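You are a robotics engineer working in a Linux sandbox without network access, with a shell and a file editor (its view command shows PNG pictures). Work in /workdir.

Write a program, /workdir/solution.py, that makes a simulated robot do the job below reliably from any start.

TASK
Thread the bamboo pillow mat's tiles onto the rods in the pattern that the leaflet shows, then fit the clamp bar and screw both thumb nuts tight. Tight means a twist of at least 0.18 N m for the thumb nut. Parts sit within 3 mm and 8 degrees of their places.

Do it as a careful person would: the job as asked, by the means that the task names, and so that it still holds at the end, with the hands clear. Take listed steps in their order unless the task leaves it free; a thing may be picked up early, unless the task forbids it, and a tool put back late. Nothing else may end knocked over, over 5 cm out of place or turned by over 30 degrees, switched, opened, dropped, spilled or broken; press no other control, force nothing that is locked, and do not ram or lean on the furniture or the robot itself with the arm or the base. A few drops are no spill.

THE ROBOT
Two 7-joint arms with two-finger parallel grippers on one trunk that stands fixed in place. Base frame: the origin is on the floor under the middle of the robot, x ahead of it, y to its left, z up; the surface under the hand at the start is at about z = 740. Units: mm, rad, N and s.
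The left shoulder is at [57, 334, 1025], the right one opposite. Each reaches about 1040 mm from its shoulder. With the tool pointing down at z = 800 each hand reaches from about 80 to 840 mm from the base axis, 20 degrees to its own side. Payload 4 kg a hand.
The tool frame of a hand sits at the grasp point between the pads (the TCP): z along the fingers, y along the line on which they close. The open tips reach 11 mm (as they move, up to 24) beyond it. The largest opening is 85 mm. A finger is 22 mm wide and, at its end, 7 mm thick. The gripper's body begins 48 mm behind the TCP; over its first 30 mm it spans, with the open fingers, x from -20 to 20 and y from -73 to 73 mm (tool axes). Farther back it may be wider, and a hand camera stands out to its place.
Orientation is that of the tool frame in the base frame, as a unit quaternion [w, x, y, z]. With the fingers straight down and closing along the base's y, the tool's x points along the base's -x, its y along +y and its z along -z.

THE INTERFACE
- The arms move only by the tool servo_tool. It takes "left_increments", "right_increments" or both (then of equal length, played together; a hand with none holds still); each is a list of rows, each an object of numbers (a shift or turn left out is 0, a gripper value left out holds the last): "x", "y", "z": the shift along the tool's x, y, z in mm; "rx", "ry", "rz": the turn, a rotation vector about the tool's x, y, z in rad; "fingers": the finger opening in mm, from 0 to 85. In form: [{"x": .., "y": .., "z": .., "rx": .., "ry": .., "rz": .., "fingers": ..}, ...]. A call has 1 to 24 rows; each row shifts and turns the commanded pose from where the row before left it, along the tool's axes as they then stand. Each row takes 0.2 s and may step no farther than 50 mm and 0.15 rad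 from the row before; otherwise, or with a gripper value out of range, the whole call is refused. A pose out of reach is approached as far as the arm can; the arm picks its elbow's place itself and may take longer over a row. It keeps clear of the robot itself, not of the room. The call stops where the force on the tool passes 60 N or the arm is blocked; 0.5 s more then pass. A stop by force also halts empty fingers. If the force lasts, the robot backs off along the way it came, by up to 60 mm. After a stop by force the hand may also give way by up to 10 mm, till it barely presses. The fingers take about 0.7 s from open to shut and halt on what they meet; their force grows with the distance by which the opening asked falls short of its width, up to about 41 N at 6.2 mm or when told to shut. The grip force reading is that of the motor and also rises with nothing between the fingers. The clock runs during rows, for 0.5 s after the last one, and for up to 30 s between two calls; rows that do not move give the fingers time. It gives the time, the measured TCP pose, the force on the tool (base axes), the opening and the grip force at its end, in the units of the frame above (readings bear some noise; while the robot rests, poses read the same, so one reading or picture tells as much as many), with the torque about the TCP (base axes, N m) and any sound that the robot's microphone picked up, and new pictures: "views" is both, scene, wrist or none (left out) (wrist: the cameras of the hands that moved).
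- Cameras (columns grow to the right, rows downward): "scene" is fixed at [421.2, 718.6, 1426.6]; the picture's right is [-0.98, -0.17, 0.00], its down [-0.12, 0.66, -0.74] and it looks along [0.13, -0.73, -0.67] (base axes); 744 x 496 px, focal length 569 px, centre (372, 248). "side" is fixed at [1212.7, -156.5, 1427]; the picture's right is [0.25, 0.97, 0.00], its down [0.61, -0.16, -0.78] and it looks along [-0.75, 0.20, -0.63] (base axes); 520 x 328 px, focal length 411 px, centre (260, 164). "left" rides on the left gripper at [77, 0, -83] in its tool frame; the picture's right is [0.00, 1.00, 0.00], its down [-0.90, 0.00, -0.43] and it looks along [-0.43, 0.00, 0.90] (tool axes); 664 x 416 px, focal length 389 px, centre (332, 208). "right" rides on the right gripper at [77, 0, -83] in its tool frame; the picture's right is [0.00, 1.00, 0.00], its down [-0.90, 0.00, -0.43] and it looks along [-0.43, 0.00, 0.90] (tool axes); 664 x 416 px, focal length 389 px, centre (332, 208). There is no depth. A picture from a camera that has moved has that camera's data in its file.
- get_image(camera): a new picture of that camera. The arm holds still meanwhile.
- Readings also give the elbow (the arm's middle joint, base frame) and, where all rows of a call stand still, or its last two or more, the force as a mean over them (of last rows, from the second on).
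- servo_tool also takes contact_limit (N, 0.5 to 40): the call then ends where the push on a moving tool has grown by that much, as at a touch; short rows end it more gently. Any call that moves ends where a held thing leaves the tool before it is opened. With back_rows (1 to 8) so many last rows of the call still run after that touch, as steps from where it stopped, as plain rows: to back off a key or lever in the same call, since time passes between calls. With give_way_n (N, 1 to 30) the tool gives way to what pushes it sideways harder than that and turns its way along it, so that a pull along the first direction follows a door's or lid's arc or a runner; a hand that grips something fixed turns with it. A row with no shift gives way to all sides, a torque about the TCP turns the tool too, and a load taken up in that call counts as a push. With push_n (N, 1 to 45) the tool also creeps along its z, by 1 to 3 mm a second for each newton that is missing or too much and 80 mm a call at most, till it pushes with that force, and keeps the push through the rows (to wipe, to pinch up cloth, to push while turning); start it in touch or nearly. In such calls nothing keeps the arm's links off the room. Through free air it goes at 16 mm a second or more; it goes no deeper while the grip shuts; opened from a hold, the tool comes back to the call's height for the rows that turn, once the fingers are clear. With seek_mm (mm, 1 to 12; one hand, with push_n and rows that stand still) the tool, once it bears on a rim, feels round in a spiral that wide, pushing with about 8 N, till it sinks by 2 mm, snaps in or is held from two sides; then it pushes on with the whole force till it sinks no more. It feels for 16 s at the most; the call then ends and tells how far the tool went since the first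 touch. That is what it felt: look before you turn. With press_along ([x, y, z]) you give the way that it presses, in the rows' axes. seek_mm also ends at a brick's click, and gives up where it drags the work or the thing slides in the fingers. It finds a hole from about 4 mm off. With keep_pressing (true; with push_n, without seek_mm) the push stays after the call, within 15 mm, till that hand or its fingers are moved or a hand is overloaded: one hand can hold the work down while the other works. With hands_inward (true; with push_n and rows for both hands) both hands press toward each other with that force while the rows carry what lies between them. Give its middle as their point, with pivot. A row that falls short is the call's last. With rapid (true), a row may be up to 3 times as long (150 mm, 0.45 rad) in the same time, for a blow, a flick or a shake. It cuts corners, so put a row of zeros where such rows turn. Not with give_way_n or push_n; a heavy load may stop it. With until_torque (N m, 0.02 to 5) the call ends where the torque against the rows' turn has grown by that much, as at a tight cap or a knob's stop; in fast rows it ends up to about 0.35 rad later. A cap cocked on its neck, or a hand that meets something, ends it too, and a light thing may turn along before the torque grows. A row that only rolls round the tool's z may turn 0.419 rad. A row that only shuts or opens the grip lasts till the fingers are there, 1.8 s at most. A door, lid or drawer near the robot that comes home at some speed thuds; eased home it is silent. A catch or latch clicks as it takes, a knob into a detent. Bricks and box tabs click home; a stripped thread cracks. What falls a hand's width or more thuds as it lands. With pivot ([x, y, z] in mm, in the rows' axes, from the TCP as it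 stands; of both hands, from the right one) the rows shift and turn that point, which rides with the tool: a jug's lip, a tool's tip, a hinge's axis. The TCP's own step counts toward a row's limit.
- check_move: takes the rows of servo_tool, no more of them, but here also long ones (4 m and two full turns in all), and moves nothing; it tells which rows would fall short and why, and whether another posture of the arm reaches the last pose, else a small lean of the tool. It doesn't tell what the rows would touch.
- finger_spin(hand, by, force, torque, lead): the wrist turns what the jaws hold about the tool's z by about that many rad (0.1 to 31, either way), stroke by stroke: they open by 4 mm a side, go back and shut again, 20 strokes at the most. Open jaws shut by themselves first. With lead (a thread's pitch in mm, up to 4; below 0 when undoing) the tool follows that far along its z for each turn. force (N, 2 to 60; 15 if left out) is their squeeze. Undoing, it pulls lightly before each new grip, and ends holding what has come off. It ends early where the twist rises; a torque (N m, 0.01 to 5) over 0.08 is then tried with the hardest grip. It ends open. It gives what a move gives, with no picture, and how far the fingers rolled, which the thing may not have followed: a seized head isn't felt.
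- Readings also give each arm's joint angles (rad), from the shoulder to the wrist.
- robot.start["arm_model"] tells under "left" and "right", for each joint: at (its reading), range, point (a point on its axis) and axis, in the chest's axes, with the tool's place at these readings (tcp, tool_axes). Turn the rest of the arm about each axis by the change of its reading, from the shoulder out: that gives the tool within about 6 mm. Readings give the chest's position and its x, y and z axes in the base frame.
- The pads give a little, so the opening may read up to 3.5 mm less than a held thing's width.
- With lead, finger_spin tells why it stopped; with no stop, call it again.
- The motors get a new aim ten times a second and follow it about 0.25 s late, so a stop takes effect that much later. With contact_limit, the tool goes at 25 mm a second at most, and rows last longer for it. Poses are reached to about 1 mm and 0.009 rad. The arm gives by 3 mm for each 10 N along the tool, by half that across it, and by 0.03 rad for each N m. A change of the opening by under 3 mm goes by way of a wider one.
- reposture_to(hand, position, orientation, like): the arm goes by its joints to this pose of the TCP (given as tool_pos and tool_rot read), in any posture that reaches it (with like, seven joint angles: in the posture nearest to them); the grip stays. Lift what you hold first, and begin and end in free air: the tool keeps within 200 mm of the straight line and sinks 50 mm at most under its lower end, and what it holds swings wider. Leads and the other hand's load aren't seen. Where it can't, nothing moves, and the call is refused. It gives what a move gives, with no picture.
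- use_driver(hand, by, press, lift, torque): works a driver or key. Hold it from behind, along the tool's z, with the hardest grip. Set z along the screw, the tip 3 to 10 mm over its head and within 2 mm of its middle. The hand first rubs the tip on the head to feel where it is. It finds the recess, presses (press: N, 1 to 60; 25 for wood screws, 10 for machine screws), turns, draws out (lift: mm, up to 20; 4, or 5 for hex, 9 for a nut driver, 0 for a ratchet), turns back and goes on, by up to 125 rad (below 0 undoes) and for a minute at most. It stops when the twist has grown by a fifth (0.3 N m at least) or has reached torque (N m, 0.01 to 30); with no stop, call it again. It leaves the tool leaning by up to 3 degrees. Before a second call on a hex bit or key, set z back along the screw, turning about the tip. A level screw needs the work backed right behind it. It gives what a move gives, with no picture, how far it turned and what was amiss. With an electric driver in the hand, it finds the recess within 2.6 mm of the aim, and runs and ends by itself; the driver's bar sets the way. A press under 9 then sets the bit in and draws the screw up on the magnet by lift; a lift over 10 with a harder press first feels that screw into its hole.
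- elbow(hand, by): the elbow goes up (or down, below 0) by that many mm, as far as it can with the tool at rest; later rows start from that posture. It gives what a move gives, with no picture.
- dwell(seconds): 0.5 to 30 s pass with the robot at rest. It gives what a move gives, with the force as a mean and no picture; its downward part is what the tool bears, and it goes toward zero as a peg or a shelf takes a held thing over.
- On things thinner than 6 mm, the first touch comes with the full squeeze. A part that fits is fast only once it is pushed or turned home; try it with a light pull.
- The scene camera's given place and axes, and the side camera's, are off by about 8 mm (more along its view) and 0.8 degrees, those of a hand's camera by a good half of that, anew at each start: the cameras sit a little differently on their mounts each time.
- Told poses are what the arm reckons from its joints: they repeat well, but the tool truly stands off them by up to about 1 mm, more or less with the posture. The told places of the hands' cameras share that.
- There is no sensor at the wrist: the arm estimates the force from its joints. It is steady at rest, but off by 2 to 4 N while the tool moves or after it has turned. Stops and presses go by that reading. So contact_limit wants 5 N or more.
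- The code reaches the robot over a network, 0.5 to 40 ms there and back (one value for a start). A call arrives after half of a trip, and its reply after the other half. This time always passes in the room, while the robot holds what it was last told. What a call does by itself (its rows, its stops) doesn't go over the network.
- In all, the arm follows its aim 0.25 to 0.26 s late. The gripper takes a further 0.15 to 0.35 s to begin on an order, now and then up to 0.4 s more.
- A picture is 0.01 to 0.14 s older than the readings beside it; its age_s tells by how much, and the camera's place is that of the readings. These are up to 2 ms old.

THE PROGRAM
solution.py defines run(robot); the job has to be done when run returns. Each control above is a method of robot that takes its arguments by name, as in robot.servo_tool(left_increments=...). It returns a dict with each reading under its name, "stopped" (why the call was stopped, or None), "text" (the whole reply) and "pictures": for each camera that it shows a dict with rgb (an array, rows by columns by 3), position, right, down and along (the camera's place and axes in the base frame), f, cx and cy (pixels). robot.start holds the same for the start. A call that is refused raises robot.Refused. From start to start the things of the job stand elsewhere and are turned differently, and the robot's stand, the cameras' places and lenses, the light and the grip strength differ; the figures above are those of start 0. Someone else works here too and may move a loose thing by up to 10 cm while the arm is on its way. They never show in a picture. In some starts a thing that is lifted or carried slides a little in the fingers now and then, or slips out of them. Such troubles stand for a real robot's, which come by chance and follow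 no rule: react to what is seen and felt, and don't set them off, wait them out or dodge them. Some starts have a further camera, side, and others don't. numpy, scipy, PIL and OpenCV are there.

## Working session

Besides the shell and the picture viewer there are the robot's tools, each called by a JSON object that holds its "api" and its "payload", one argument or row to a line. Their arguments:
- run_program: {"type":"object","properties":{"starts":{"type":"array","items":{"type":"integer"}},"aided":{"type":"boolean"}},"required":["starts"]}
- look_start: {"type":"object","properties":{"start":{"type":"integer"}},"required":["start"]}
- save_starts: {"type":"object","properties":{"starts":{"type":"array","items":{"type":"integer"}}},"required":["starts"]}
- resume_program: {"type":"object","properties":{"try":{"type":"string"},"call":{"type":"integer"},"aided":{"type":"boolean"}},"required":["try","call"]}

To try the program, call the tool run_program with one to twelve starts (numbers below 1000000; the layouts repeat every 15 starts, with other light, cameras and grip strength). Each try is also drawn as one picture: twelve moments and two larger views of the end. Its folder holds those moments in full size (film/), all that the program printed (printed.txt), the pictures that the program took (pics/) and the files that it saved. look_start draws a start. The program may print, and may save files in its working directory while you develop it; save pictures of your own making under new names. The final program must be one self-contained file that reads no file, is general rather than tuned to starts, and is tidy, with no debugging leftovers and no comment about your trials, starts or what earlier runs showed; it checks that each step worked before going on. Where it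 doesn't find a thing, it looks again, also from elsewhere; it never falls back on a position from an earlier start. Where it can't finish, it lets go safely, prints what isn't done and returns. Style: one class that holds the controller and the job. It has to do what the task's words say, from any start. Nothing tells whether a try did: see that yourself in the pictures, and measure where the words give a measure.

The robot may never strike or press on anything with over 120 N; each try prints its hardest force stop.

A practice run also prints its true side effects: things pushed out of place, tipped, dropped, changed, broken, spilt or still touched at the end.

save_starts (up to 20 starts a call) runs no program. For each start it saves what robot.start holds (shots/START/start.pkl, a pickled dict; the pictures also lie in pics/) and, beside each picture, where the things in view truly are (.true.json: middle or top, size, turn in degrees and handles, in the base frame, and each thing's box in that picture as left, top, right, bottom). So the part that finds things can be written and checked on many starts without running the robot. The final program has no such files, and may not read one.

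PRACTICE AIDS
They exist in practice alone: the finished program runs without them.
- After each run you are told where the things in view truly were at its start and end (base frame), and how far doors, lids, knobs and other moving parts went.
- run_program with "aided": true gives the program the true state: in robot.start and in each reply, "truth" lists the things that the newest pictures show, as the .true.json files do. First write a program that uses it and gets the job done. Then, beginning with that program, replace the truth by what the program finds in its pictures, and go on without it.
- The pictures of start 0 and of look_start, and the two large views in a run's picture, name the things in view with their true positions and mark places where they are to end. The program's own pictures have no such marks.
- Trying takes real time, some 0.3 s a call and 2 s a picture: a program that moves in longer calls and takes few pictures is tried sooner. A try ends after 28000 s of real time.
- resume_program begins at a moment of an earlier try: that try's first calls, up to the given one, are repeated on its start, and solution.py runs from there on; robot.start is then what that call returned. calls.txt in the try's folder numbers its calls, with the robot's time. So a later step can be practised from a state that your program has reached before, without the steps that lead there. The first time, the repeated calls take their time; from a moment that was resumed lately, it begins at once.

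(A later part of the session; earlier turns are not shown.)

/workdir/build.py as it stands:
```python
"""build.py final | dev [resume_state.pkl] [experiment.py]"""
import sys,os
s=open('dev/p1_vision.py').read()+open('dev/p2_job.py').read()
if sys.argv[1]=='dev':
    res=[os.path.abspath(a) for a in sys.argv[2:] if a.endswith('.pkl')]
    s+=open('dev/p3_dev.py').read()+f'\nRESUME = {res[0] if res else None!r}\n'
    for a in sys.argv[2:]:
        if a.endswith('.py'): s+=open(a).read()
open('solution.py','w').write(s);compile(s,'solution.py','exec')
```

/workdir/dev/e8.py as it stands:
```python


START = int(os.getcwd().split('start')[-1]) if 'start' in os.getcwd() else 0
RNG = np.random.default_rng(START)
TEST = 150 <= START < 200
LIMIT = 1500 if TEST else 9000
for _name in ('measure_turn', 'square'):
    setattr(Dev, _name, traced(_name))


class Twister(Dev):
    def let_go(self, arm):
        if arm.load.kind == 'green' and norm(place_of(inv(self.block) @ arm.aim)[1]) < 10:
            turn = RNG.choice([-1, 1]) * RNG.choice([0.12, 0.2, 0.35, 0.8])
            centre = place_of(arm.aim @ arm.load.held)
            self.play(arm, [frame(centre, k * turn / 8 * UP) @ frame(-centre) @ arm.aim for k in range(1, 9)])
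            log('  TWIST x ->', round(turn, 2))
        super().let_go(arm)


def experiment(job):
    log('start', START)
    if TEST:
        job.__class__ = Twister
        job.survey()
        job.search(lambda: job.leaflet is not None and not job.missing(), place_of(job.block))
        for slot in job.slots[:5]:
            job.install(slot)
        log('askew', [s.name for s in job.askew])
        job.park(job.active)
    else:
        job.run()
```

View /workdir/v/a.png

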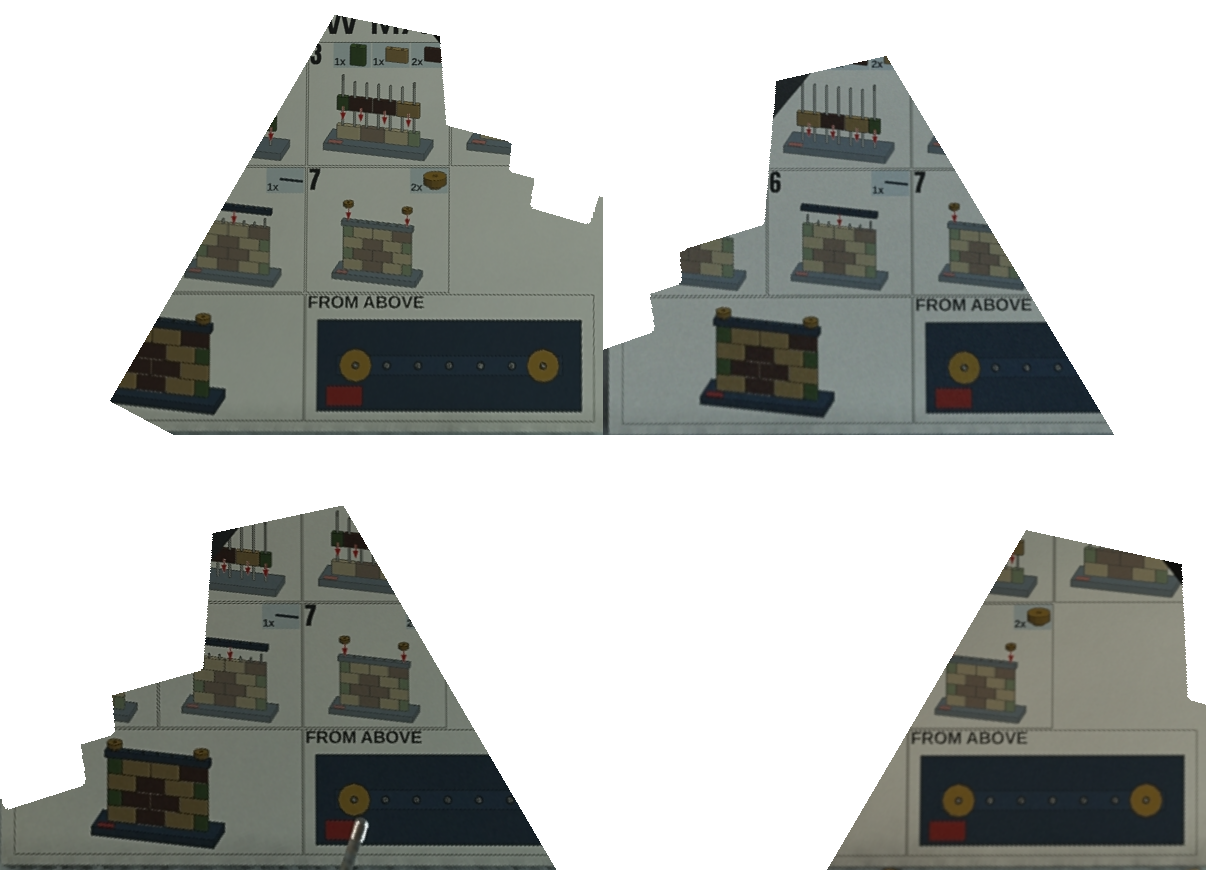

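```bash
cd /workdir; python3 build.py final && python3 dev/lint.py; python3 build.py dev dev/e8.py; cp dev/p1_vision.py bak/p1_022.py; cp dev/p2_job.py bak/p2_022.py
```

```text
1725 lines; longest 118
unused ['__init__']
undefined set()
self? set()
[(1715, '            print(f"Stopped: {trouble}.")'), (1721, '        print("Not done: " + ", ".join(left) + "." if left else "The mat is built and both nuts are tight.")')]
```

{"api": "run_program", "payload": {
  "starts": [53,54,57,59,66,62,63,58,56,60,64,67]
}}

```text
start 53: the program ran to its end; ended at 1119 s after 521 calls; force stops 0; side effects: none; picture: runs/023_start53/film.png
truly, at the start (base frame, mm): threading block middle [581.0, 17.0, 820.0], turned -87.0 degrees; bamboo tile middle [508.0, -191.0, 755.0], turned 22.0 degrees; bamboo tile middle [662.0, -133.0, 755.0], turned 74.0 degrees; bamboo tile middle [494.0, 271.0, 755.0], turned -57.0 degrees; half tile middle [694.0, -7.0, 755.0], turned 18.0 degrees; bamboo tile middle [493.0, 105.0, 755.0], turned -40.0 degrees; bamboo tile middle [407.0, 96.0, 755.0], turned -88.0 degrees; bamboo tile middle [779.0, -253.0, 755.0], turned -159.0 degrees; half tile middle [608.0, 253.0, 755.0], turned -92.0 degrees; bamboo tile middle [671.0, 128.0, 755.0], turned -40.0 degrees; bamboo tile middle [477.0, -404.0, 755.0], turned 115.0 degrees; bamboo tile middle [524.0, -271.0, 755.0], turned -170.0 degrees; half tile middle [509.0, -58.0, 755.0], turned 99.0 degrees; bamboo tile middle [349.0, 63.0, 755.0], turned -126.0 degrees; bamboo tile middle [362.0, -36.0, 755.0], turned 22.0 degrees; bamboo tile middle [418.0, 10.0, 755.0], turned -5.0 degrees
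truly, at the end (base frame, mm): threading block middle [581.0, 17.0, 820.0], turned -87.0 degrees; bamboo tile middle [583.0, -48.0, 801.0], turned 92.0 degrees; bamboo tile middle [581.0, 4.0, 801.0], turned 93.0 degrees; bamboo tile middle [582.0, -22.0, 771.0], turned -87.0 degrees; half tile middle [585.0, -61.0, 831.0], turned 92.0 degrees; bamboo tile middle [584.0, -47.0, 861.0], turned -88.0 degrees; bamboo tile middle [580.0, 30.0, 771.0], turned -87.0 degrees; bamboo tile middle [582.0, 5.0, 861.0], turned -88.0 degrees; half tile middle [577.0, 95.0, 801.0], turned -88.0 degrees; bamboo tile middle [578.0, 82.0, 771.0], turned -88.0 degrees; bamboo tile middle [580.0, 31.0, 831.0], turned -87.0 degrees; bamboo tile middle [578.0, 82.0, 831.0], turned -88.0 degrees; half tile middle [578.0, 95.0, 861.0], turned -88.0 degrees; bamboo tile middle [578.0, 56.0, 861.0], turned -88.0 degrees; bamboo tile middle [582.0, -21.0, 831.0], turned 93.0 degrees; bamboo tile middle [578.0, 56.0, 801.0], turned -87.0 degrees
The mat is built and both nuts are tight.

start 54: the program ran to its end; ended at 1449 s after 638 calls; force stops 0; side effects: none; picture: runs/023_start54/film.png
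truly, at the start (base frame, mm): threading block middle [643.0, 7.0, 820.0], turned -93.0 degrees; bamboo tile middle [505.0, 37.0, 755.0], turned 163.0 degrees; bamboo tile middle [824.0, -174.0, 755.0], turned -109.0 degrees; bamboo tile middle [528.0, 195.0, 755.0], turned -164.0 degrees; half tile middle [569.0, -117.0, 755.0], turned 85.0 degrees; bamboo tile middle [930.0, 287.0, 755.0], turned 117.0 degrees; bamboo tile middle [633.0, 242.0, 755.0], turned 150.0 degrees; bamboo tile middle [674.0, -182.0, 755.0], turned 177.0 degrees; half tile middle [430.0, 13.0, 755.0], turned 18.0 degrees; bamboo tile middle [643.0, 333.0, 755.0], turned -31.0 degrees; bamboo tile middle [423.0, -149.0, 755.0], turned 55.0 degrees; bamboo tile middle [832.0, -70.0, 755.0], turned 142.0 degrees; half tile middle [689.0, -355.0, 755.0], turned 27.0 degrees; bamboo tile middle [796.0, 60.0, 755.0], turned -141.0 degrees; bamboo tile middle [502.0, -41.0, 755.0], turned 166.0 degrees; bamboo tile middle [791.0, 187.0, 755.0], turned -106.0 degrees
truly, at the end (base frame, mm): threading block middle [644.0, 7.0, 820.0], turned -93.0 degrees; bamboo tile middle [648.0, 72.0, 831.0], turned 87.0 degrees; bamboo tile middle [643.0, -5.0, 801.0], turned -92.0 degrees; bamboo tile middle [642.0, -31.0, 831.0], turned 87.0 degrees; half tile middle [640.0, -70.0, 831.0], turned 87.0 degrees; bamboo tile middle [641.0, -58.0, 861.0], turned -93.0 degrees; bamboo tile middle [644.0, 19.0, 771.0], turned 87.0 degrees; bamboo tile middle [642.0, -32.0, 771.0], turned -93.0 degrees; half tile middle [648.0, 85.0, 801.0], turned -93.0 degrees; bamboo tile middle [647.0, 72.0, 771.0], turned -93.0 degrees; bamboo tile middle [646.0, 46.0, 801.0], turned 86.0 degrees; bamboo tile middle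 [644.0, -6.0, 861.0], turned 87.0 degrees; half tile middle [641.0, -71.0, 771.0], turned 87.0 degrees; bamboo tile middle [645.0, 46.0, 861.0], turned -93.0 degrees; bamboo tile middle [641.0, -58.0, 801.0], turned -93.0 degrees; bamboo tile middle [645.0, 20.0, 831.0], turned 87.0 degrees
The mat is built and both nuts are tight.

start 57: the program ran to its end; ended at 1240 s after 607 calls; force stops 0; side effects: none; picture: runs/023_start57/film.png
truly, at the start (base frame, mm): threading block middle [681.0, 36.0, 820.0], turned -91.0 degrees; bamboo tile middle [876.0, -144.0, 755.0], turned -160.0 degrees; bamboo tile middle [503.0, -260.0, 755.0], turned 134.0 degrees; bamboo tile middle [661.0, 370.0, 755.0], turned 150.0 degrees; half tile middle [555.0, -150.0, 755.0], turned -165.0 degrees; bamboo tile middle [562.0, 67.0, 755.0], turned 73.0 degrees; bamboo tile middle [762.0, 327.0, 755.0], turned -65.0 degrees; bamboo tile middle [604.0, -200.0, 755.0], turned 47.0 degrees; half tile middle [761.0, 228.0, 755.0], turned -168.0 degrees; bamboo tile middle [498.0, 106.0, 755.0], turned -5.0 degrees; bamboo tile middle [581.0, -24.0, 755.0], turned -171.0 degrees; bamboo tile middle [876.0, 61.0, 755.0], turned -18.0 degrees; half tile middle [751.0, -103.0, 755.0], turned -11.0 degrees; bamboo tile middle [557.0, 226.0, 755.0], turned 164.0 degrees; bamboo tile middle [570.0, -88.0, 755.0], turned -110.0 degrees; bamboo tile middle [447.0, 295.0, 755.0], turned -18.0 degrees
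truly, at the end (base frame, mm): threading block middle [681.0, 36.0, 820.0], turned -91.0 degrees; bamboo tile middle [681.0, 23.0, 861.0], turned -91.0 degrees; bamboo tile middle [679.0, -29.0, 861.0], turned -91.0 degrees; bamboo tile middle [680.0, -3.0, 771.0], turned 91.0 degrees; half tile middle [679.0, -42.0, 771.0], turned -91.0 degrees; bamboo tile middle [681.0, 22.0, 801.0], turned 89.0 degrees; bamboo tile middle [682.0, 49.0, 771.0], turned -91.0 degrees; bamboo tile middle [680.0, -30.0, 801.0], turned 89.0 degrees; half tile middle [680.0, -42.0, 831.0], turned 89.0 degrees; bamboo tile middle [682.0, 100.0, 831.0], turned -91.0 degrees; bamboo tile middle [681.0, 49.0, 831.0], turned 89.0 degrees; bamboo tile middle [682.0, 75.0, 861.0], turned -91.0 degrees; half tile middle [682.0, 114.0, 861.0], turned 89.0 degrees; bamboo tile middle [683.0, 100.0, 771.0], turned 90.0 degrees; bamboo tile middle [680.0, -4.0, 831.0], turned -91.0 degrees; bamboo tile middle [682.0, 74.0, 801.0], turned -91.0 degrees
The mat is built and both nuts are tight.

start 59: the program ran to its end; ended at 1280 s after 570 calls; force stops 0; side effects: none; picture: runs/023_start59/film.png
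truly, at the start (base frame, mm): threading block middle [648.0, -240.0, 820.0], turned -88.0 degrees; bamboo tile middle [747.0, -467.0, 755.0], turned -72.0 degrees; bamboo tile middle [523.0, -216.0, 755.0], turned 126.0 degrees; bamboo tile middle [616.0, -41.0, 755.0], turned 38.0 degrees; half tile middle [696.0, -87.0, 755.0], turned 74.0 degrees; bamboo tile middle [629.0, -93.0, 755.0], turned -168.0 degrees; bamboo tile middle [670.0, -26.0, 755.0], turned 89.0 degrees; bamboo tile middle [872.0, -363.0, 755.0], turned -20.0 degrees; half tile middle [601.0, 115.0, 755.0], turned 137.0 degrees; bamboo tile middle [436.0, 125.0, 755.0], turned 35.0 degrees; bamboo tile middle [528.0, -424.0, 755.0], turned -16.0 degrees; bamboo tile middle [817.0, -58.0, 755.0], turned 71.0 degrees; half tile middle [587.0, -488.0, 755.0], turned 68.0 degrees; bamboo tile middle [541.0, 63.0, 755.0], turned 13.0 degrees; bamboo tile middle [802.0, -267.0, 755.0], turned 53.0 degrees; bamboo tile middle [783.0, 145.0, 755.0], turned 115.0 degrees
truly, at the end (base frame, mm): threading block middle [648.0, -240.0, 820.0], turned -88.0 degrees; bamboo tile middle [650.0, -304.0, 801.0], turned 92.0 degrees; bamboo tile middle [647.0, -200.0, 801.0], turned -88.0 degrees; bamboo tile middle [646.0, -174.0, 771.0], turned 92.0 degrees; half tile middle [651.0, -318.0, 771.0], turned 92.0 degrees; bamboo tile middle [648.0, -226.0, 831.0], turned -88.0 degrees; bamboo tile middle [648.0, -227.0, 771.0], turned 91.0 degrees; bamboo tile middle [646.0, -201.0, 861.0], turned 92.0 degrees; half tile middle [650.0, -318.0, 831.0], turned -89.0 degrees; bamboo tile middle [646.0, -175.0, 831.0], turned 92.0 degrees; bamboo tile middle [648.0, -253.0, 801.0], turned -89.0 degrees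; bamboo tile middle [648.0, -252.0, 861.0], turned -89.0 degrees; half tile middle [646.0, -162.0, 801.0], turned 89.0 degrees; bamboo tile middle [649.0, -278.0, 771.0], turned 91.0 degrees; bamboo tile middle [650.0, -279.0, 831.0], turned 91.0 degrees; bamboo tile middle [650.0, -304.0, 861.0], turned 91.0 degrees
The mat is built and both nuts are tight.

start 66: the program ran to its end; ended at 1206 s after 599 calls; force stops 0; side effects: none; picture: runs/023_start66/film.png
truly, at the start (base frame, mm): threading block middle [726.0, 104.0, 820.0], turned 163.0 degrees; bamboo tile middle [584.0, -177.0, 755.0], turned -137.0 degrees; bamboo tile middle [596.0, 3.0, 755.0], turned 10.0 degrees; bamboo tile middle [832.0, 297.0, 755.0], turned 34.0 degrees; half tile middle [608.0, -93.0, 755.0], turned -67.0 degrees; bamboo tile middle [680.0, 229.0, 755.0], turned 142.0 degrees; bamboo tile middle [761.0, 251.0, 755.0], turned -171.0 degrees; bamboo tile middle [702.0, -140.0, 755.0], turned -7.0 degrees; half tile middle [563.0, 388.0, 755.0], turned 25.0 degrees; bamboo tile middle [460.0, 309.0, 755.0], turned 99.0 degrees; bamboo tile middle [795.0, -74.0, 755.0], turned 90.0 degrees; bamboo tile middle [706.0, -2.0, 755.0], turned 175.0 degrees; half tile middle [498.0, -103.0, 755.0], turned -8.0 degrees; bamboo tile middle [531.0, -46.0, 755.0], turned -3.0 degrees; bamboo tile middle [722.0, -82.0, 755.0], turned -71.0 degrees; bamboo tile middle [497.0, 222.0, 755.0], turned -158.0 degrees
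truly, at the end (base frame, mm): threading block middle [726.0, 104.0, 820.0], turned 163.0 degrees; bamboo tile middle [714.0, 108.0, 861.0], turned -17.0 degrees; bamboo tile middle [713.0, 109.0, 801.0], turned -17.0 degrees; bamboo tile middle [788.0, 86.0, 831.0], turned -17.0 degrees; half tile middle [800.0, 81.0, 861.0], turned -17.0 degrees; bamboo tile middle [738.0, 100.0, 771.0], turned 163.0 degrees; bamboo tile middle [764.0, 93.0, 801.0], turned 160.0 degrees; bamboo tile middle [763.0, 92.0, 861.0], turned -17.0 degrees; half tile middle [801.0, 82.0, 801.0], turned -17.0 degrees; bamboo tile middle [689.0, 116.0, 771.0], turned 163.0 degrees; bamboo tile middle [664.0, 123.0, 861.0], turned -18.0 degrees; bamboo tile middle [788.0, 85.0, 771.0], turned 163.0 degrees; half tile middle [651.0, 127.0, 831.0], turned -18.0 degrees; bamboo tile middle [664.0, 123.0, 801.0], turned -16.0 degrees; bamboo tile middle [689.0, 116.0, 831.0], turned -17.0 degrees; bamboo tile middle [738.0, 101.0, 831.0], turned 163.0 degrees
The mat is built and both nuts are tight.

start 62: the program ran to its end; ended at 1151 s after 499 calls; force stops 0; side effects: none; picture: runs/023_start62/film.png
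truly, at the start (base frame, mm): threading block middle [513.0, -65.0, 820.0], turned -5.0 degrees; bamboo tile middle [640.0, -375.0, 755.0], turned -46.0 degrees; bamboo tile middle [694.0, -275.0, 755.0], turned 132.0 degrees; bamboo tile middle [802.0, 223.0, 755.0], turned 166.0 degrees; half tile middle [639.0, -225.0, 755.0], turned 67.0 degrees; bamboo tile middle [751.0, 0.0, 755.0], turned -68.0 degrees; bamboo tile middle [644.0, 204.0, 755.0], turned -78.0 degrees; bamboo tile middle [679.0, -179.0, 755.0], turned 92.0 degrees; half tile middle [561.0, 196.0, 755.0], turned 26.0 degrees; bamboo tile middle [776.0, 104.0, 755.0], turned 173.0 degrees; bamboo tile middle [468.0, -414.0, 755.0], turned 54.0 degrees; bamboo tile middle [638.0, -310.0, 755.0], turned -83.0 degrees; half tile middle [615.0, -179.0, 755.0], turned 136.0 degrees; bamboo tile middle [449.0, 69.0, 755.0], turned 88.0 degrees; bamboo tile middle [456.0, -276.0, 755.0], turned 14.0 degrees; bamboo tile middle [880.0, 221.0, 755.0], turned 12.0 degrees
truly, at the end (base frame, mm): threading block middle [514.0, -64.0, 820.0], turned -5.0 degrees; bamboo tile middle [553.0, -68.0, 771.0], turned -5.0 degrees; bamboo tile middle [475.0, -62.0, 801.0], turned 175.0 degrees; bamboo tile middle [475.0, -61.0, 861.0], turned 175.0 degrees; half tile middle [592.0, -72.0, 771.0], turned -6.0 degrees; bamboo tile middle [501.0, -63.0, 831.0], turned -5.0 degrees; bamboo tile middle [527.0, -65.0, 801.0], turned -5.0 degrees; bamboo tile middle [449.0, -59.0, 831.0], turned -5.0 degrees; half tile middle [592.0, -72.0, 831.0], turned -6.0 degrees; bamboo tile middle [526.0, -66.0, 861.0], turned 175.0 degrees; bamboo tile middle [500.0, -64.0, 771.0], turned -5.0 degrees; bamboo tile middle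 [553.0, -68.0, 831.0], turned 175.0 degrees; half tile middle [436.0, -58.0, 801.0], turned 175.0 degrees; bamboo tile middle [578.0, -70.0, 801.0], turned -5.0 degrees; bamboo tile middle [449.0, -58.0, 771.0], turned -5.0 degrees; bamboo tile middle [579.0, -71.0, 861.0], turned -5.0 degrees
The mat is built and both nuts are tight.

start 63: the program ran to its end; ended at 1047 s after 454 calls; force stops 0; side effects: none; picture: runs/023_start63/film.png
truly, at the start (base frame, mm): threading block middle [589.0, -62.0, 820.0], turned -171.0 degrees; bamboo tile middle [721.0, -337.0, 755.0], turned 17.0 degrees; bamboo tile middle [835.0, -266.0, 755.0], turned 42.0 degrees; bamboo tile middle [646.0, 133.0, 755.0], turned -177.0 degrees; half tile middle [669.0, 87.0, 755.0], turned -127.0 degrees; bamboo tile middle [798.0, 120.0, 755.0], turned -65.0 degrees; bamboo tile middle [559.0, 42.0, 755.0], turned 99.0 degrees; bamboo tile middle [614.0, -172.0, 755.0], turned -66.0 degrees; half tile middle [706.0, 164.0, 755.0], turned 86.0 degrees; bamboo tile middle [542.0, 253.0, 755.0], turned 166.0 degrees; bamboo tile middle [692.0, -212.0, 755.0], turned -113.0 degrees; bamboo tile middle [768.0, -216.0, 755.0], turned -42.0 degrees; half tile middle [542.0, -221.0, 755.0], turned -69.0 degrees; bamboo tile middle [477.0, 72.0, 755.0], turned -27.0 degrees; bamboo tile middle [500.0, -172.0, 755.0], turned 85.0 degrees; bamboo tile middle [866.0, 281.0, 755.0], turned -32.0 degrees
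truly, at the end (base frame, mm): threading block middle [589.0, -62.0, 820.0], turned -171.0 degrees; bamboo tile middle [653.0, -53.0, 771.0], turned 9.0 degrees; bamboo tile middle [577.0, -65.0, 801.0], turned 9.0 degrees; bamboo tile middle [628.0, -56.0, 861.0], turned -171.0 degrees; half tile middle [513.0, -74.0, 831.0], turned -171.0 degrees; bamboo tile middle [603.0, -60.0, 831.0], turned 9.0 degrees; bamboo tile middle [628.0, -56.0, 801.0], turned 9.0 degrees; bamboo tile middle [551.0, -68.0, 771.0], turned 9.0 degrees; half tile middle [513.0, -74.0, 771.0], turned -172.0 degrees; bamboo tile middle [653.0, -52.0, 831.0], turned -171.0 degrees; bamboo tile middle [603.0, -60.0, 771.0], turned -170.0 degrees; bamboo tile middle [577.0, -65.0, 861.0], turned 9.0 degrees; half tile middle [667.0, -50.0, 801.0], turned -172.0 degrees; bamboo tile middle [550.0, -69.0, 831.0], turned 9.0 degrees; bamboo tile middle [526.0, -72.0, 801.0], turned -172.0 degrees; bamboo tile middle [526.0, -73.0, 861.0], turned 9.0 degrees
The mat is built and both nuts are tight.

start 58: the program ran to its end; ended at 1091 s after 507 calls; force stops 0; side effects: none; picture: runs/023_start58/film.png
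truly, at the start (base frame, mm): threading block middle [535.0, -213.0, 820.0], turned -91.0 degrees; bamboo tile middle [426.0, -467.0, 755.0], turned -31.0 degrees; bamboo tile middle [664.0, -290.0, 755.0], turned 162.0 degrees; bamboo tile middle [430.0, -27.0, 755.0], turned -19.0 degrees; half tile middle [413.0, -137.0, 755.0], turned -40.0 degrees; bamboo tile middle [587.0, 148.0, 755.0], turned 57.0 degrees; bamboo tile middle [671.0, 48.0, 755.0], turned -52.0 degrees; bamboo tile middle [354.0, -118.0, 755.0], turned -170.0 degrees; half tile middle [381.0, 142.0, 755.0], turned -129.0 degrees; bamboo tile middle [759.0, 194.0, 755.0], turned 141.0 degrees; bamboo tile middle [390.0, -78.0, 755.0], turned 1.0 degrees; bamboo tile middle [676.0, -347.0, 755.0], turned -162.0 degrees; half tile middle [421.0, -271.0, 755.0], turned -170.0 degrees; bamboo tile middle [698.0, -142.0, 755.0], turned -101.0 degrees; bamboo tile middle [654.0, -214.0, 755.0], turned 120.0 degrees; bamboo tile middle [569.0, 21.0, 755.0], turned 159.0 degrees
truly, at the end (base frame, mm): threading block middle [535.0, -213.0, 820.0], turned -91.0 degrees; bamboo tile middle [534.0, -251.0, 771.0], turned 89.0 degrees; bamboo tile middle [535.0, -200.0, 771.0], turned -91.0 degrees; bamboo tile middle [533.0, -251.0, 831.0], turned 88.0 degrees; half tile middle [536.0, -134.0, 801.0], turned -91.0 degrees; bamboo tile middle [535.0, -200.0, 831.0], turned 89.0 degrees; bamboo tile middle [533.0, -277.0, 861.0], turned -92.0 degrees; bamboo tile middle [533.0, -278.0, 801.0], turned -91.0 degrees; half tile middle [536.0, -134.0, 861.0], turned -91.0 degrees; bamboo tile middle [534.0, -225.0, 861.0], turned 88.0 degrees; bamboo tile middle [534.0, -226.0, 801.0], turned 89.0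 degrees; bamboo tile middle [537.0, -148.0, 771.0], turned -91.0 degrees; half tile middle [532.0, -290.0, 831.0], turned 89.0 degrees; bamboo tile middle [536.0, -147.0, 831.0], turned -92.0 degrees; bamboo tile middle [535.0, -174.0, 861.0], turned -92.0 degrees; bamboo tile middle [536.0, -173.0, 801.0], turned -91.0 degrees
The mat is built and both nuts are tight.

start 56: the program ran to its end; ended at 1065 s after 488 calls; force stops 0; side effects: none; picture: runs/023_start56/film.png
truly, at the start (base frame, mm): threading block middle [403.0, 28.0, 820.0], turned -159.0 degrees; bamboo tile middle [674.0, 81.0, 755.0], turned 5.0 degrees; bamboo tile middle [445.0, -245.0, 755.0], turned 42.0 degrees; bamboo tile middle [603.0, 263.0, 755.0], turned 49.0 degrees; half tile middle [578.0, -7.0, 755.0], turned -127.0 degrees; bamboo tile middle [408.0, 204.0, 755.0], turned 122.0 degrees; bamboo tile middle [447.0, 382.0, 755.0], turned -88.0 degrees; bamboo tile middle [619.0, -218.0, 755.0], turned -139.0 degrees; half tile middle [385.0, 361.0, 755.0], turned 145.0 degrees; bamboo tile middle [727.0, 410.0, 755.0], turned -79.0 degrees; bamboo tile middle [779.0, -125.0, 755.0], turned 115.0 degrees; bamboo tile middle [801.0, -200.0, 755.0], turned 103.0 degrees; half tile middle [569.0, -55.0, 755.0], turned -179.0 degrees; bamboo tile middle [412.0, 146.0, 755.0], turned 156.0 degrees; bamboo tile middle [597.0, 44.0, 755.0], turned -145.0 degrees; bamboo tile middle [704.0, -67.0, 755.0], turned -172.0 degrees
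truly, at the end (base frame, mm): threading block middle [402.0, 28.0, 820.0], turned -159.0 degrees; bamboo tile middle [463.0, 50.0, 771.0], turned 20.0 degrees; bamboo tile middle [390.0, 24.0, 801.0], turned 20.0 degrees; bamboo tile middle [365.0, 14.0, 831.0], turned 20.0 degrees; half tile middle [330.0, 1.0, 831.0], turned -159.0 degrees; bamboo tile middle [415.0, 33.0, 771.0], turned -160.0 degrees; bamboo tile middle [440.0, 42.0, 801.0], turned 20.0 degrees; bamboo tile middle [341.0, 6.0, 801.0], turned -160.0 degrees; half tile middle [329.0, 0.0, 771.0], turned -159.0 degrees; bamboo tile middle [439.0, 42.0, 861.0], turned 21.0 degrees; bamboo tile middle [341.0, 5.0, 861.0], turned -160.0 degrees; bamboo tile middle [391.0, 24.0, 861.0], turned -160.0 degrees; half tile middle [475.0, 56.0, 861.0], turned -160.0 degrees; bamboo tile middle [367.0, 15.0, 771.0], turned -159.0 degrees; bamboo tile middle [463.0, 51.0, 831.0], turned -160.0 degrees; bamboo tile middle [415.0, 33.0, 831.0], turned -160.0 degrees
The mat is built and both nuts are tight.

start 60: the program ran to its end; ended at 1056 s after 503 calls; force stops 0; side effects: none; picture: runs/023_start60/film.png
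truly, at the start (base frame, mm): threading block middle [529.0, 65.0, 820.0], turned -95.0 degrees; bamboo tile middle [713.0, 95.0, 755.0], turned -107.0 degrees; bamboo tile middle [358.0, -79.0, 755.0], turned 144.0 degrees; bamboo tile middle [681.0, 244.0, 755.0], turned 40.0 degrees; half tile middle [567.0, -119.0, 755.0], turned -54.0 degrees; bamboo tile middle [428.0, 121.0, 755.0], turned 154.0 degrees; bamboo tile middle [571.0, 251.0, 755.0], turned -46.0 degrees; bamboo tile middle [713.0, -281.0, 755.0], turned 55.0 degrees; half tile middle [611.0, 125.0, 755.0], turned 68.0 degrees; bamboo tile middle [613.0, 330.0, 755.0], turned -2.0 degrees; bamboo tile middle [625.0, 20.0, 755.0], turned -109.0 degrees; bamboo tile middle [642.0, -58.0, 755.0], turned -94.0 degrees; half tile middle [652.0, -172.0, 755.0], turned 72.0 degrees; bamboo tile middle [376.0, 17.0, 755.0], turned -109.0 degrees; bamboo tile middle [518.0, -259.0, 755.0], turned -166.0 degrees; bamboo tile middle [400.0, 255.0, 755.0], turned -113.0 degrees
truly, at the end (base frame, mm): threading block middle [529.0, 65.0, 820.0], turned -95.0 degrees; bamboo tile middle [532.0, 103.0, 861.0], turned -95.0 degrees; bamboo tile middle [531.0, 78.0, 771.0], turned 85.0 degrees; bamboo tile middle [526.0, 25.0, 831.0], turned -95.0 degrees; half tile middle [536.0, 143.0, 801.0], turned 84.0 degrees; bamboo tile middle [523.0, 1.0, 861.0], turned 85.0 degrees; bamboo tile middle [529.0, 52.0, 801.0], turned -95.0 degrees; bamboo tile middle [525.0, 26.0, 771.0], turned 85.0 degrees; half tile middle [535.0, 142.0, 861.0], turned 85.0 degrees; bamboo tile middle [525.0, -1.0, 801.0], turned -95.0 degrees; bamboo tile middle [533.0, 104.0, 801.0], turned -95.0 degrees; bamboo tile middle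 [528.0, 53.0, 861.0], turned -95.0 degrees; half tile middle [523.0, -13.0, 771.0], turned 86.0 degrees; bamboo tile middle [535.0, 129.0, 831.0], turned -95.0 degrees; bamboo tile middle [534.0, 130.0, 771.0], turned -96.0 degrees; bamboo tile middle [531.0, 77.0, 831.0], turned -95.0 degrees
The mat is built and both nuts are tight.

start 64: the program ran to its end; ended at 1086 s after 485 calls; force stops 0; side effects: none; picture: runs/023_start64/film.png
truly, at the start (base frame, mm): threading block middle [550.0, 45.0, 820.0], turned -90.0 degrees; bamboo tile middle [464.0, 37.0, 755.0], turned 45.0 degrees; bamboo tile middle [662.0, -268.0, 755.0], turned -121.0 degrees; bamboo tile middle [674.0, 316.0, 755.0], turned -19.0 degrees; half tile middle [343.0, -183.0, 755.0], turned -105.0 degrees; bamboo tile middle [529.0, 269.0, 755.0], turned 53.0 degrees; bamboo tile middle [469.0, 374.0, 755.0], turned -74.0 degrees; bamboo tile middle [540.0, -263.0, 755.0], turned 146.0 degrees; half tile middle [472.0, 299.0, 755.0], turned -8.0 degrees; bamboo tile middle [669.0, 250.0, 755.0], turned 72.0 degrees; bamboo tile middle [592.0, -168.0, 755.0], turned -145.0 degrees; bamboo tile middle [415.0, -103.0, 755.0], turned 70.0 degrees; half tile middle [485.0, -159.0, 755.0], turned -155.0 degrees; bamboo tile middle [631.0, 198.0, 755.0], turned -178.0 degrees; bamboo tile middle [433.0, -22.0, 755.0], turned 141.0 degrees; bamboo tile middle [833.0, 288.0, 755.0], turned 15.0 degrees
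truly, at the end (base frame, mm): threading block middle [550.0, 45.0, 820.0], turned -90.0 degrees; bamboo tile middle [551.0, 84.0, 861.0], turned 90.0 degrees; bamboo tile middle [549.0, 58.0, 831.0], turned -90.0 degrees; bamboo tile middle [551.0, 110.0, 771.0], turned -90.0 degrees; half tile middle [550.0, 124.0, 861.0], turned -90.0 degrees; bamboo tile middle [551.0, 84.0, 801.0], turned -90.0 degrees; bamboo tile middle [550.0, 58.0, 771.0], turned -90.0 degrees; bamboo tile middle [550.0, 110.0, 831.0], turned -90.0 degrees; half tile middle [551.0, -32.0, 771.0], turned -91.0 degrees; bamboo tile middle [551.0, 32.0, 861.0], turned -90.0 degrees; bamboo tile middle [550.0, 33.0, 801.0], turned -90.0 degrees; bamboo tile middle [550.0, -19.0, 801.0], turned 90.0 degrees; half tile middle [550.0, -33.0, 831.0], turned -90.0 degrees; bamboo tile middle [550.0, 7.0, 771.0], turned 90.0 degrees; bamboo tile middle [550.0, 7.0, 831.0], turned 90.0 degrees; bamboo tile middle [549.0, -19.0, 861.0], turned -91.0 degrees
The mat is built and both nuts are tight.

start 67: the program ran to its end; ended at 1048 s after 497 calls; force stops 0; side effects: none; picture: runs/023_start67/film.png
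truly, at the start (base frame, mm): threading block middle [615.0, 77.0, 820.0], turned 89.0 degrees; bamboo tile middle [472.0, 199.0, 755.0], turned 11.0 degrees; bamboo tile middle [583.0, -141.0, 755.0], turned 167.0 degrees; bamboo tile middle [600.0, 311.0, 755.0], turned -59.0 degrees; half tile middle [772.0, 33.0, 755.0], turned 76.0 degrees; bamboo tile middle [618.0, 242.0, 755.0], turned 43.0 degrees; bamboo tile middle [531.0, 357.0, 755.0], turned 158.0 degrees; bamboo tile middle [729.0, -91.0, 755.0], turned -41.0 degrees; half tile middle [363.0, 419.0, 755.0], turned -18.0 degrees; bamboo tile middle [363.0, 150.0, 755.0], turned -70.0 degrees; bamboo tile middle [750.0, -202.0, 755.0], turned 52.0 degrees; bamboo tile middle [641.0, -269.0, 755.0], turned -167.0 degrees; half tile middle [509.0, 135.0, 755.0], turned -61.0 degrees; bamboo tile middle [508.0, -63.0, 755.0], turned -101.0 degrees; bamboo tile middle [660.0, 295.0, 755.0], turned 166.0 degrees; bamboo tile middle [454.0, 83.0, 755.0], turned -27.0 degrees
truly, at the end (base frame, mm): threading block middle [614.0, 77.0, 820.0], turned 89.0 degrees; bamboo tile middle [613.0, 12.0, 831.0], turned -91.0 degrees; bamboo tile middle [615.0, 63.0, 831.0], turned 89.0 degrees; bamboo tile middle [616.0, 141.0, 801.0], turned -92.0 degrees; half tile middle [613.0, -2.0, 861.0], turned 89.0 degrees; bamboo tile middle [615.0, 90.0, 801.0], turned -92.0 degrees; bamboo tile middle [614.0, 63.0, 771.0], turned 87.0 degrees; bamboo tile middle [615.0, 90.0, 861.0], turned 89.0 degrees; half tile middle [616.0, 154.0, 771.0], turned -92.0 degrees; bamboo tile middle [615.0, 116.0, 771.0], turned -92.0 degrees; bamboo tile middle [617.0, 141.0, 861.0], turned 89.0 degrees; bamboo tile middle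 [614.0, 37.0, 861.0], turned -91.0 degrees; half tile middle [617.0, 154.0, 831.0], turned -91.0 degrees; bamboo tile middle [615.0, 115.0, 831.0], turned -92.0 degrees; bamboo tile middle [613.0, 12.0, 771.0], turned 89.0 degrees; bamboo tile middle [614.0, 38.0, 801.0], turned -91.0 degrees
The mat is built and both nuts are tight.
```

```bash
cd /workdir; cat dev/tw.py; python3 dev/tw.py 023; cat dev/ends.py; python3 dev/ends.py 023; for d in runs/023_*; do echo $d $(grep -c "held thing left" $d/log.txt) slips; grep -E "square|measure_turn" $d/log.txt | grep measure_turn | sed 's/.*-> //' | tr '\n' ' '; echo; done
```

```text
import sys,re,glob
for d in sorted(glob.glob(f'/workdir/runs/{sys.argv[1]}*')):
    print('##',d.split('/')[-1]);cur=[]
    for l in open(d+'/log.txt'):
        if ' NUT ' in l: cur=[]
        m=re.search(r'\. (\d+) \[\] <\S+ \S+ (\S+) y(\S+)>.*Tz (\S+) w (\S+) g (\S+)',l)
        if m: cur.append(f'{float(m[4]):.2f}'[:].replace('0.','.')+'/'+m[5][1:] if float(m[5])<30 else f'open{float(m[4]):.2f}'); g=m[6]
        if 'release_twist' in l: cur.append('=>'+l.split()[-1])
        if ' tighten ' in l: print('  ',' '.join(cur[1:]))
## 023_start53
   .27/6.9 .29/6.9 .38/6.9 .30/6.9 .25/6.9 .21/6.9 .17/6.9 .04/6.9 .09/6.9 .08/6.9 .04/6.5 -.03/6.0 -.11/5.6 -.11/5.2 .13/4.8 .19/4.8 .25/5.2 .29/5.2 .19/5.2 .38/5.2 .30/5.2 .27/5.2 .26/5.6 open-0.05 =>0.30 open-0.05
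   .07/6.9 .13/6.9 .01/6.5 -.05/6.5 -.01/6.0 -.08/5.6 .05/4.8 .18/4.8 .18/5.2 .20/5.2 .16/5.2 .17/5.2 .16/5.2 .31/5.2 .32/5.2 .31/5.2 .22/5.6 open-0.06 =>0.29 open-0.07
   -.05/6.5 .00/6.5 -.01/6.0 -.08/5.6 -.08/5.2 .19/5.2 .24/5.2 .22/5.6 .15/6.0 open-0.10 =>0.24 -.04/6.0 .22/6.5 .19/6.5 .12/6.9 open0.03 =>0.21 .01/6.9 .16/6.9 .12/6.9 .13/6.9 .05/6.9 .09/6.9 .15/6.5 .03/6.5 -.05/6.0 -.24/5.6 .03/4.8 .17/5.2 .13/5.6 open-0.14 =>0.31 open-0.14
   .25/5.6 .17/6.0 open-0.15 =>0.33 open-0.17
## 023_start54
   .15/6.8 .12/6.8 .12/6.4 .05/6.4 -.02/6.0 -.11/5.2 .16/4.8 .17/4.8 .22/5.2 .37/5.2 .36/5.2 .31/5.2 .30/5.2 .18/5.2 .28/5.2 .33/5.2 .32/5.6 open0.00 =>0.21 .14/5.6 .35/5.6 .37/6.0 .36/6.4 open0.02 =>0.17 .04/6.4 .24/6.8 .26/6.8 .29/6.8 .23/6.8 .20/6.8 .14/6.8 .07/6.8 .09/6.4 .05/6.0 -.06/5.6 -.10/5.2 .18/4.8 open0.13
   .34/4.8 .41/5.2 .29/5.6 open0.04 =>0.29 open0.04
   .25/5.2 .25/5.2 .17/5.2 .14/5.2 .32/5.2 .33/5.2 .29/5.2 .19/5.2 .32/5.6 .24/6.0 open-0.02 =>0.30 open-0.06
   .21/4.8 .46/5.2 open-0.03 =>0.44 open0.00
   .08/6.8 -.02/6.8 -.04/6.4 -.15/6.4 -.15/6.0 -.05/5.6 -.07/5.2 .29/4.8 .40/5.2 .34/5.6 open0.07 =>0.13 .12/5.6 .38/6.0 .24/6.4 open-0.08 =>0.34 open-0.06
## 023_start56
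   .18/5.6 .14/5.6 .14/5.6 .18/5.6 .16/5.6 .22/5.6 .18/5.6 .40/5.6 .25/5.6 .33/5.6 .52/5.6 open-0.03 =>0.46 open-0.05
   .26/6.8 .21/6.8 .07/6.4 .00/6.4 -.08/6.0 -.13/5.6 .10/5.3 .19/4.9 .28/4.9 .29/4.9 .25/5.3 .24/5.3 .23/5.3 .14/5.3 .21/5.3 .35/5.3 open-0.12 =>0.54 open-0.11
   .34/6.8 open-0.09 =>0.38 open-0.07
   .43/5.3 .44/5.3 .65/5.3 open-0.06 =>0.66 open-0.04
## 023_start57
   .20/5.1 .19/5.1 .20/5.1 .24/5.1 .24/5.1 .16/5.1 .20/5.1 .23/5.1 .30/5.1 .34/5.1 .37/5.1 .35/5.1 .50/5.1 open0.12 =>0.19 .17/5.1 .42/5.1 .43/5.1 .41/5.1 .43/5.1 .58/5.7 open0.05 =>0.31 open0.05
   .13/6.7 .10/6.7 .03/6.7 .12/6.7 .01/6.7 .00/6.7 .05/6.7 .11/6.7 .03/6.7 .03/6.7 -.06/6.7 -.06/6.7 -.05/6.5 .04/6.5 .03/6.5 .00/6.5 -.02/6.5 .00/5.9 .01/5.7 -.01/5.1 .03/5.1 .06/5.1 .09/5.1 .02/5.1 .00/5.1 .11/5.1 -.01/5.1 .16/4.8 .09/4.8 -.02/4.8 .12/4.8 .18/4.8 open0.07
   .18/6.7 .29/6.7 .28/6.7 .29/6.7 .21/6.7 .25/6.7 .19/6.7 .21/6.7 .05/6.7 .01/6.5 -.04/6.5 -.19/5.9 -.27/5.7 -.04/5.1 .36/5.1 .28/5.1 .25/5.1 .27/5.1 .34/5.1 .44/5.1 open-0.11 =>0.26 -.01/5.1 .50/5.1 open-0.01 =>0.57 open-0.01
   .14/4.8 .37/5.1 open-0.05 =>0.45 open-0.05
   -.02/5.9 -.08/5.7 -.11/5.1 .29/4.8 .34/5.1 .42/5.7 open-0.02 =>0.17 .07/5.1 .51/5.7 open-0.04 =>0.61 open0.01
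## 023_start58
   .35/6.4 .48/6.4 .48/6.4 .33/6.4 .57/6.4 .58/6.4 .55/6.4 .59/6.4 .53/6.7 .54/6.7 .66/6.7 .48/6.7 .58/6.7 .40/6.7 .26/6.4 .35/6.4 .17/6.1 .17/5.7 .21/5.1 .45/4.8 .63/5.1 .54/5.1 .69/5.1 .66/5.1 .69/5.7 open0.14 =>0.23 .28/5.7 .53/5.7 .52/6.1 .67/6.4 open0.33 =>0.36 open0.39
   .02/5.7 .17/5.1 .27/4.8 open0.03 =>0.29 open0.00
   .25/6.7 .04/6.7 -.04/6.7 -.15/6.4 .01/6.4 -.03/6.1 -.06/5.7 .28/5.1 .31/5.1 .43/5.1 open0.00 =>0.46 open-0.01
   -.19/5.7 .10/5.1 .14/4.8 -.03/4.8 .14/4.8 .27/4.8 .07/5.1 .03/5.1 .28/5.1 .33/5.1 .38/5.1 .24/5.1 .33/5.1 .34/5.7 open-0.17 =>0.48 open-0.17
## 023_start59
   .24/5.6 .16/5.6 .13/5.6 .26/5.6 .35/5.6 .32/5.6 .36/5.6 .31/5.6 .32/5.6 .34/5.6 .38/5.6 .55/5.6 open0.05 =>0.58 open0.07
   .15/4.8 .21/4.8 .28/5.2 open0.09 =>0.23 .10/5.2 .15/5.2 .24/5.2 .21/5.2 .27/5.2 .43/5.2 .33/5.2 .36/5.2 .42/5.2 .59/5.2 open0.00 =>0.49 open-0.02
   .17/6.8 .18/6.8 .33/6.8 .25/6.8 .17/6.8 .13/6.4 .09/6.4 -.06/6.0 -.09/5.6 .04/5.2 .26/4.8 .40/5.2 .53/5.6 open-0.04 =>0.61 open-0.04
   .25/6.8 .35/6.8 open0.01 =>0.23 -.04/6.8 .27/6.8 .26/6.8 .09/6.8 .03/6.8 .05/6.4 -.05/6.0 -.11/5.6 -.05/5.2 .22/4.8 .51/5.2 open0.03 =>0.19 .01/5.2 .62/5.2 open0.09 =>0.58 open0.08
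## 023_start60
   .02/5.2 -.05/4.7 -.06/4.7 -.06/4.7 -.11/4.7 -.09/4.7 -.07/4.7 -.02/4.7 .08/5.2 .06/5.2 -.05/5.2 -.09/5.2 -.16/5.2 .02/5.2 .20/5.2 .11/5.2 .18/5.7 open-0.20 =>0.36 open-0.24
   .18/6.9 .17/6.4 .13/5.9 -.08/5.7 .05/5.2 .20/4.7 .12/4.7 .21/4.7 .20/4.7 .33/4.7 .19/4.7 .14/4.7 .55/5.2 open0.10 =>0.36 open0.11
   .45/5.2 open0.19 =>0.27 .28/5.2 .32/5.7 .27/5.9 open0.05 =>0.28 open0.06
   .26/5.9 .29/6.4 .35/6.4 .27/6.4 .19/6.9 open0.08 =>0.09 .13/6.9 .12/6.9 .27/6.9 .26/6.9 .22/6.9 .04/6.9 -.07/6.9 .04/6.4 -.03/5.9 -.25/5.7 -.11/5.2 .34/4.7 .46/5.2 .29/5.2 .39/5.2 .37/5.2 .40/5.7 open0.03 =>0.14 .08/5.7 .40/5.9 .56/6.4 open0.03 =>0.49 open0.04
## 023_start62
   .23/6.6 .24/6.6 .23/6.6 .18/6.6 .19/6.6 .09/6.6 .05/6.3 -.06/5.9 -.11/5.5 -.19/5.2 .03/4.8 .20/4.8 .13/4.8 .17/5.2 .19/5.2 .05/5.2 .16/5.2 .28/5.2 .29/5.2 .20/5.2 .06/5.2 .21/5.2 .29/5.5 open-0.26 =>0.62 open-0.27
   .23/4.8 .31/4.8 .29/4.8 .31/4.8 .32/5.2 .31/5.2 .30/5.2 .30/5.2 .43/5.2 open-0.04 =>0.54 open-0.06
   .14/6.3 .08/6.3 .05/5.9 -.30/5.5 .03/5.2 .14/5.2 .28/5.5 .30/5.9 open-0.14 =>0.19 -.14/5.5 .13/5.9 .25/6.3 open-0.11 =>0.51 open-0.09
   .51/5.9 open-0.02 =>0.46 open-0.04
## 023_start63
   .10/5.8 -.18/5.8 .10/5.8 .17/5.8 .37/5.8 open-0.04 =>0.37 open0.00
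   .21/5.5 .25/5.5 .41/5.8 open-0.01 =>0.51 open0.13
   -.04/5.5 .10/5.2 .42/4.8 .38/5.2 .45/5.2 .38/5.2 .50/5.2 .72/5.2 open0.22 =>0.49 open0.34
   .50/5.2 open0.03 =>0.44 open0.04
## 023_start64
   .24/4.8 .33/4.8 .45/4.8 open0.12 =>0.36 open0.13
   .19/6.8 .16/6.4 .04/6.4 -.01/5.9 -.09/5.6 -.07/5.2 .27/4.8 .31/4.8 .28/5.2 .24/5.2 .25/5.2 .41/5.2 .38/5.2 .41/5.2 .38/5.2 .42/5.6 open-0.16 =>0.61 open-0.17
   .27/5.9 .29/5.9 .22/5.9 .22/5.9 .20/5.9 .21/6.4 .22/6.8 open-0.07 =>0.28 open-0.04
   .47/5.6 .45/5.9 .42/6.4 open0.03 =>0.36 open0.03
## 023_start66
   .04/5.2 .02/5.2 .10/4.8 .19/5.2 .07/5.2 .14/4.8 .04/4.8 .26/5.2 .15/5.2 .18/5.2 .34/5.2 .30/5.2 .32/5.2 .15/5.2 .33/5.2 .36/5.2 .45/5.2 open0.12 =>0.35 open0.12
   .14/6.4 .12/6.4 .22/6.4 .17/6.4 .21/6.8 .09/6.8 .10/6.8 .12/6.8 .13/6.8 .10/6.8 .06/6.8 .01/6.4 .01/5.9 -.11/5.6 .04/5.2 .19/4.8 .29/5.2 .31/5.2 .23/5.2 .26/5.2 .32/5.6 open0.04 =>0.31 open0.04
   .02/4.8 .27/5.2 open-0.01 =>0.15 -.06/5.2 .27/5.2 .24/5.2 .32/5.2 .34/5.6 .19/5.9 open-0.06 =>0.31 open-0.05
   -.01/5.9 -.04/5.6 .01/5.2 .27/5.2 .30/5.2 .34/5.6 .29/5.9 open0.04 =>0.27 open0.04
## 023_start67
   .28/6.8 .24/6.8 .18/6.8 .10/6.8 .16/6.8 .17/6.8 .13/6.8 .20/6.8 .17/6.8 .05/6.8 .13/6.8 .12/6.8 .00/6.4 -.02/6.0 -.10/5.5 -.15/5.3 .21/4.9 .29/5.3 .40/5.3 .32/5.3 .43/5.3 open0.06 =>0.33 open0.03
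   .04/6.8 -.05/6.8 .02/6.8 .17/6.8 .11/6.8 .11/6.8 .04/6.8 .07/6.8 .01/6.8 .21/6.8 .02/6.8 -.16/6.8 -.03/6.8 .06/6.8 -.18/6.4 -.15/6.0 -.29/5.5 -.31/5.3 .00/4.9 .21/5.3 .23/5.3 .19/5.3 .30/5.3 .22/5.3 .38/5.3 open-0.18 =>0.61 open-0.18
   -.10/6.4 -.17/6.0 -.13/5.5 .08/5.3 .18/5.3 .44/5.3 open-0.17 =>0.49 open-0.14
   .10/6.8 .08/6.8 -.06/6.8 -.10/6.4 -.09/6.0 -.25/5.5 -.29/5.3 -.02/4.9 .29/5.3 .45/5.3 open-0.15 =>0.44 open-0.18
"""mat seen from the side in the run's last side view and in the last scene frame; red-mark end on the left"""
import sys,glob,cv2,json,numpy as np
B={0:(529,65,-95),1:(541,-38,-88),2:(513,-65,-5),3:(589,-62,-171),4:(550,45,-90),5:(556,-28,-87),6:(726,104,163),7:(615,77,89),8:(581,17,-87),9:(643,7,-93),10:(549,3,-98),11:(403,28,-159),12:(681,36,-91),13:(535,-213,-91),14:(648,-240,-88)}
def proj(c,P):
    d=P-np.array(c['position']);z=d@c['along']
    return np.stack([d@c['right']/z*c['f']+c['cx'],d@c['down']/z*c['f']+c['cy']],-1),z
ims=[]
for d in sorted(glob.glob(f'/workdir/runs/{sys.argv[1]}*')):
    s=int(d.split('start')[-1]);x,y,a=B[s%15];a=np.radians(a);ex=np.array([np.cos(a),np.sin(a),0]);ey=np.array([-ex[1],ex[0],0]);o=np.array([x,y,740.])
    u,v=np.meshgrid(np.arange(-120,120,.75),np.arange(180,-15,-.75))
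    face=lambda c:o+u[...,None]*ex+v[...,None]*[0,0,1]+6.5*np.sign((c['position']-o)@ey)*ey
    js=sorted((f for f in glob.glob(d+'/pics/*.json') if 'left' in f or 'right' in f),key=lambda f:int(f.split('/')[-1].split('_')[0]))
    best=np.zeros(u.shape+(3,),np.uint8)
    for f in js[::-1]:
        c=json.load(open(f));p,z=proj(c,face(c));q=p[60:220,40:280]
        e=c['position']-(o+[0,0,80])
        if z.min()>30 and abs(e@ey)/np.linalg.norm(e)>.33 and ((q>0)&(q<[664,330])).all(-1).mean()>.8:
            best=cv2.remap(cv2.imread(f[:-4]+'png'),*(p-.5).astype(np.float32).transpose(2,0,1),cv2.INTER_CUBIC);break
    c=json.load(open(d+'/pics/000_scene.json'));fr=cv2.imread(sorted(glob.glob(d+'/film/*.png'))[-1])
    k=min(400/(2*c['cy']),640/(2*c['cx']));p=(proj(c,o+[0,0,80])[0]-[c['cx'],c['cy']])*k+[320,200]
    crop=cv2.resize(cv2.getRectSubPix(fr,(128,104),tuple(map(float,p))),(320,260),interpolation=cv2.INTER_CUBIC)
    im=(255*(np.hstack([best,crop])/255)**.7).astype(np.uint8).copy()
    cv2.putText(im,str(s),(5,25),0,.8,(0,0,255),2);ims.append(im)
while len(ims)%2: ims.append(0*ims[0])
cv2.imwrite('/workdir/v/a.png',np.vstack([np.hstack(ims[i:i+2]) for i in range(0,len(ims),2)]))
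runs/023_start53 0 slips
-0.01  -0.00  -0.01  -0.01  
runs/023_start54 0 slips
0.01  -0.01  0.01  -0.01  
runs/023_start56 0 slips
-0.01  -0.01  -0.00  -0.01  
runs/023_start57 0 slips
0.01  -0.00  -0.00  -0.00  
runs/023_start58 0 slips
0.01  0.01  0.00  0.01  
runs/023_start59 2 slips
0.00  -0.05  -0.00  -0.01  
runs/023_start60 0 slips
0.01  -0.02  -0.01  -0.00  
runs/023_start62 0 slips
-0.00  0.06  0.03  -0.01  -0.00  
runs/023_start63 0 slips
-0.00  -0.01  0.00  -0.00  
runs/023_start64 0 slips
0.13  -0.01  -0.04  -0.00  0.02  
runs/023_start66 0 slips
0.03  -0.10  -0.00  -0.00  0.00  
runs/023_start67 0 slips
0.00  0.00  -0.01  -0.00  
```

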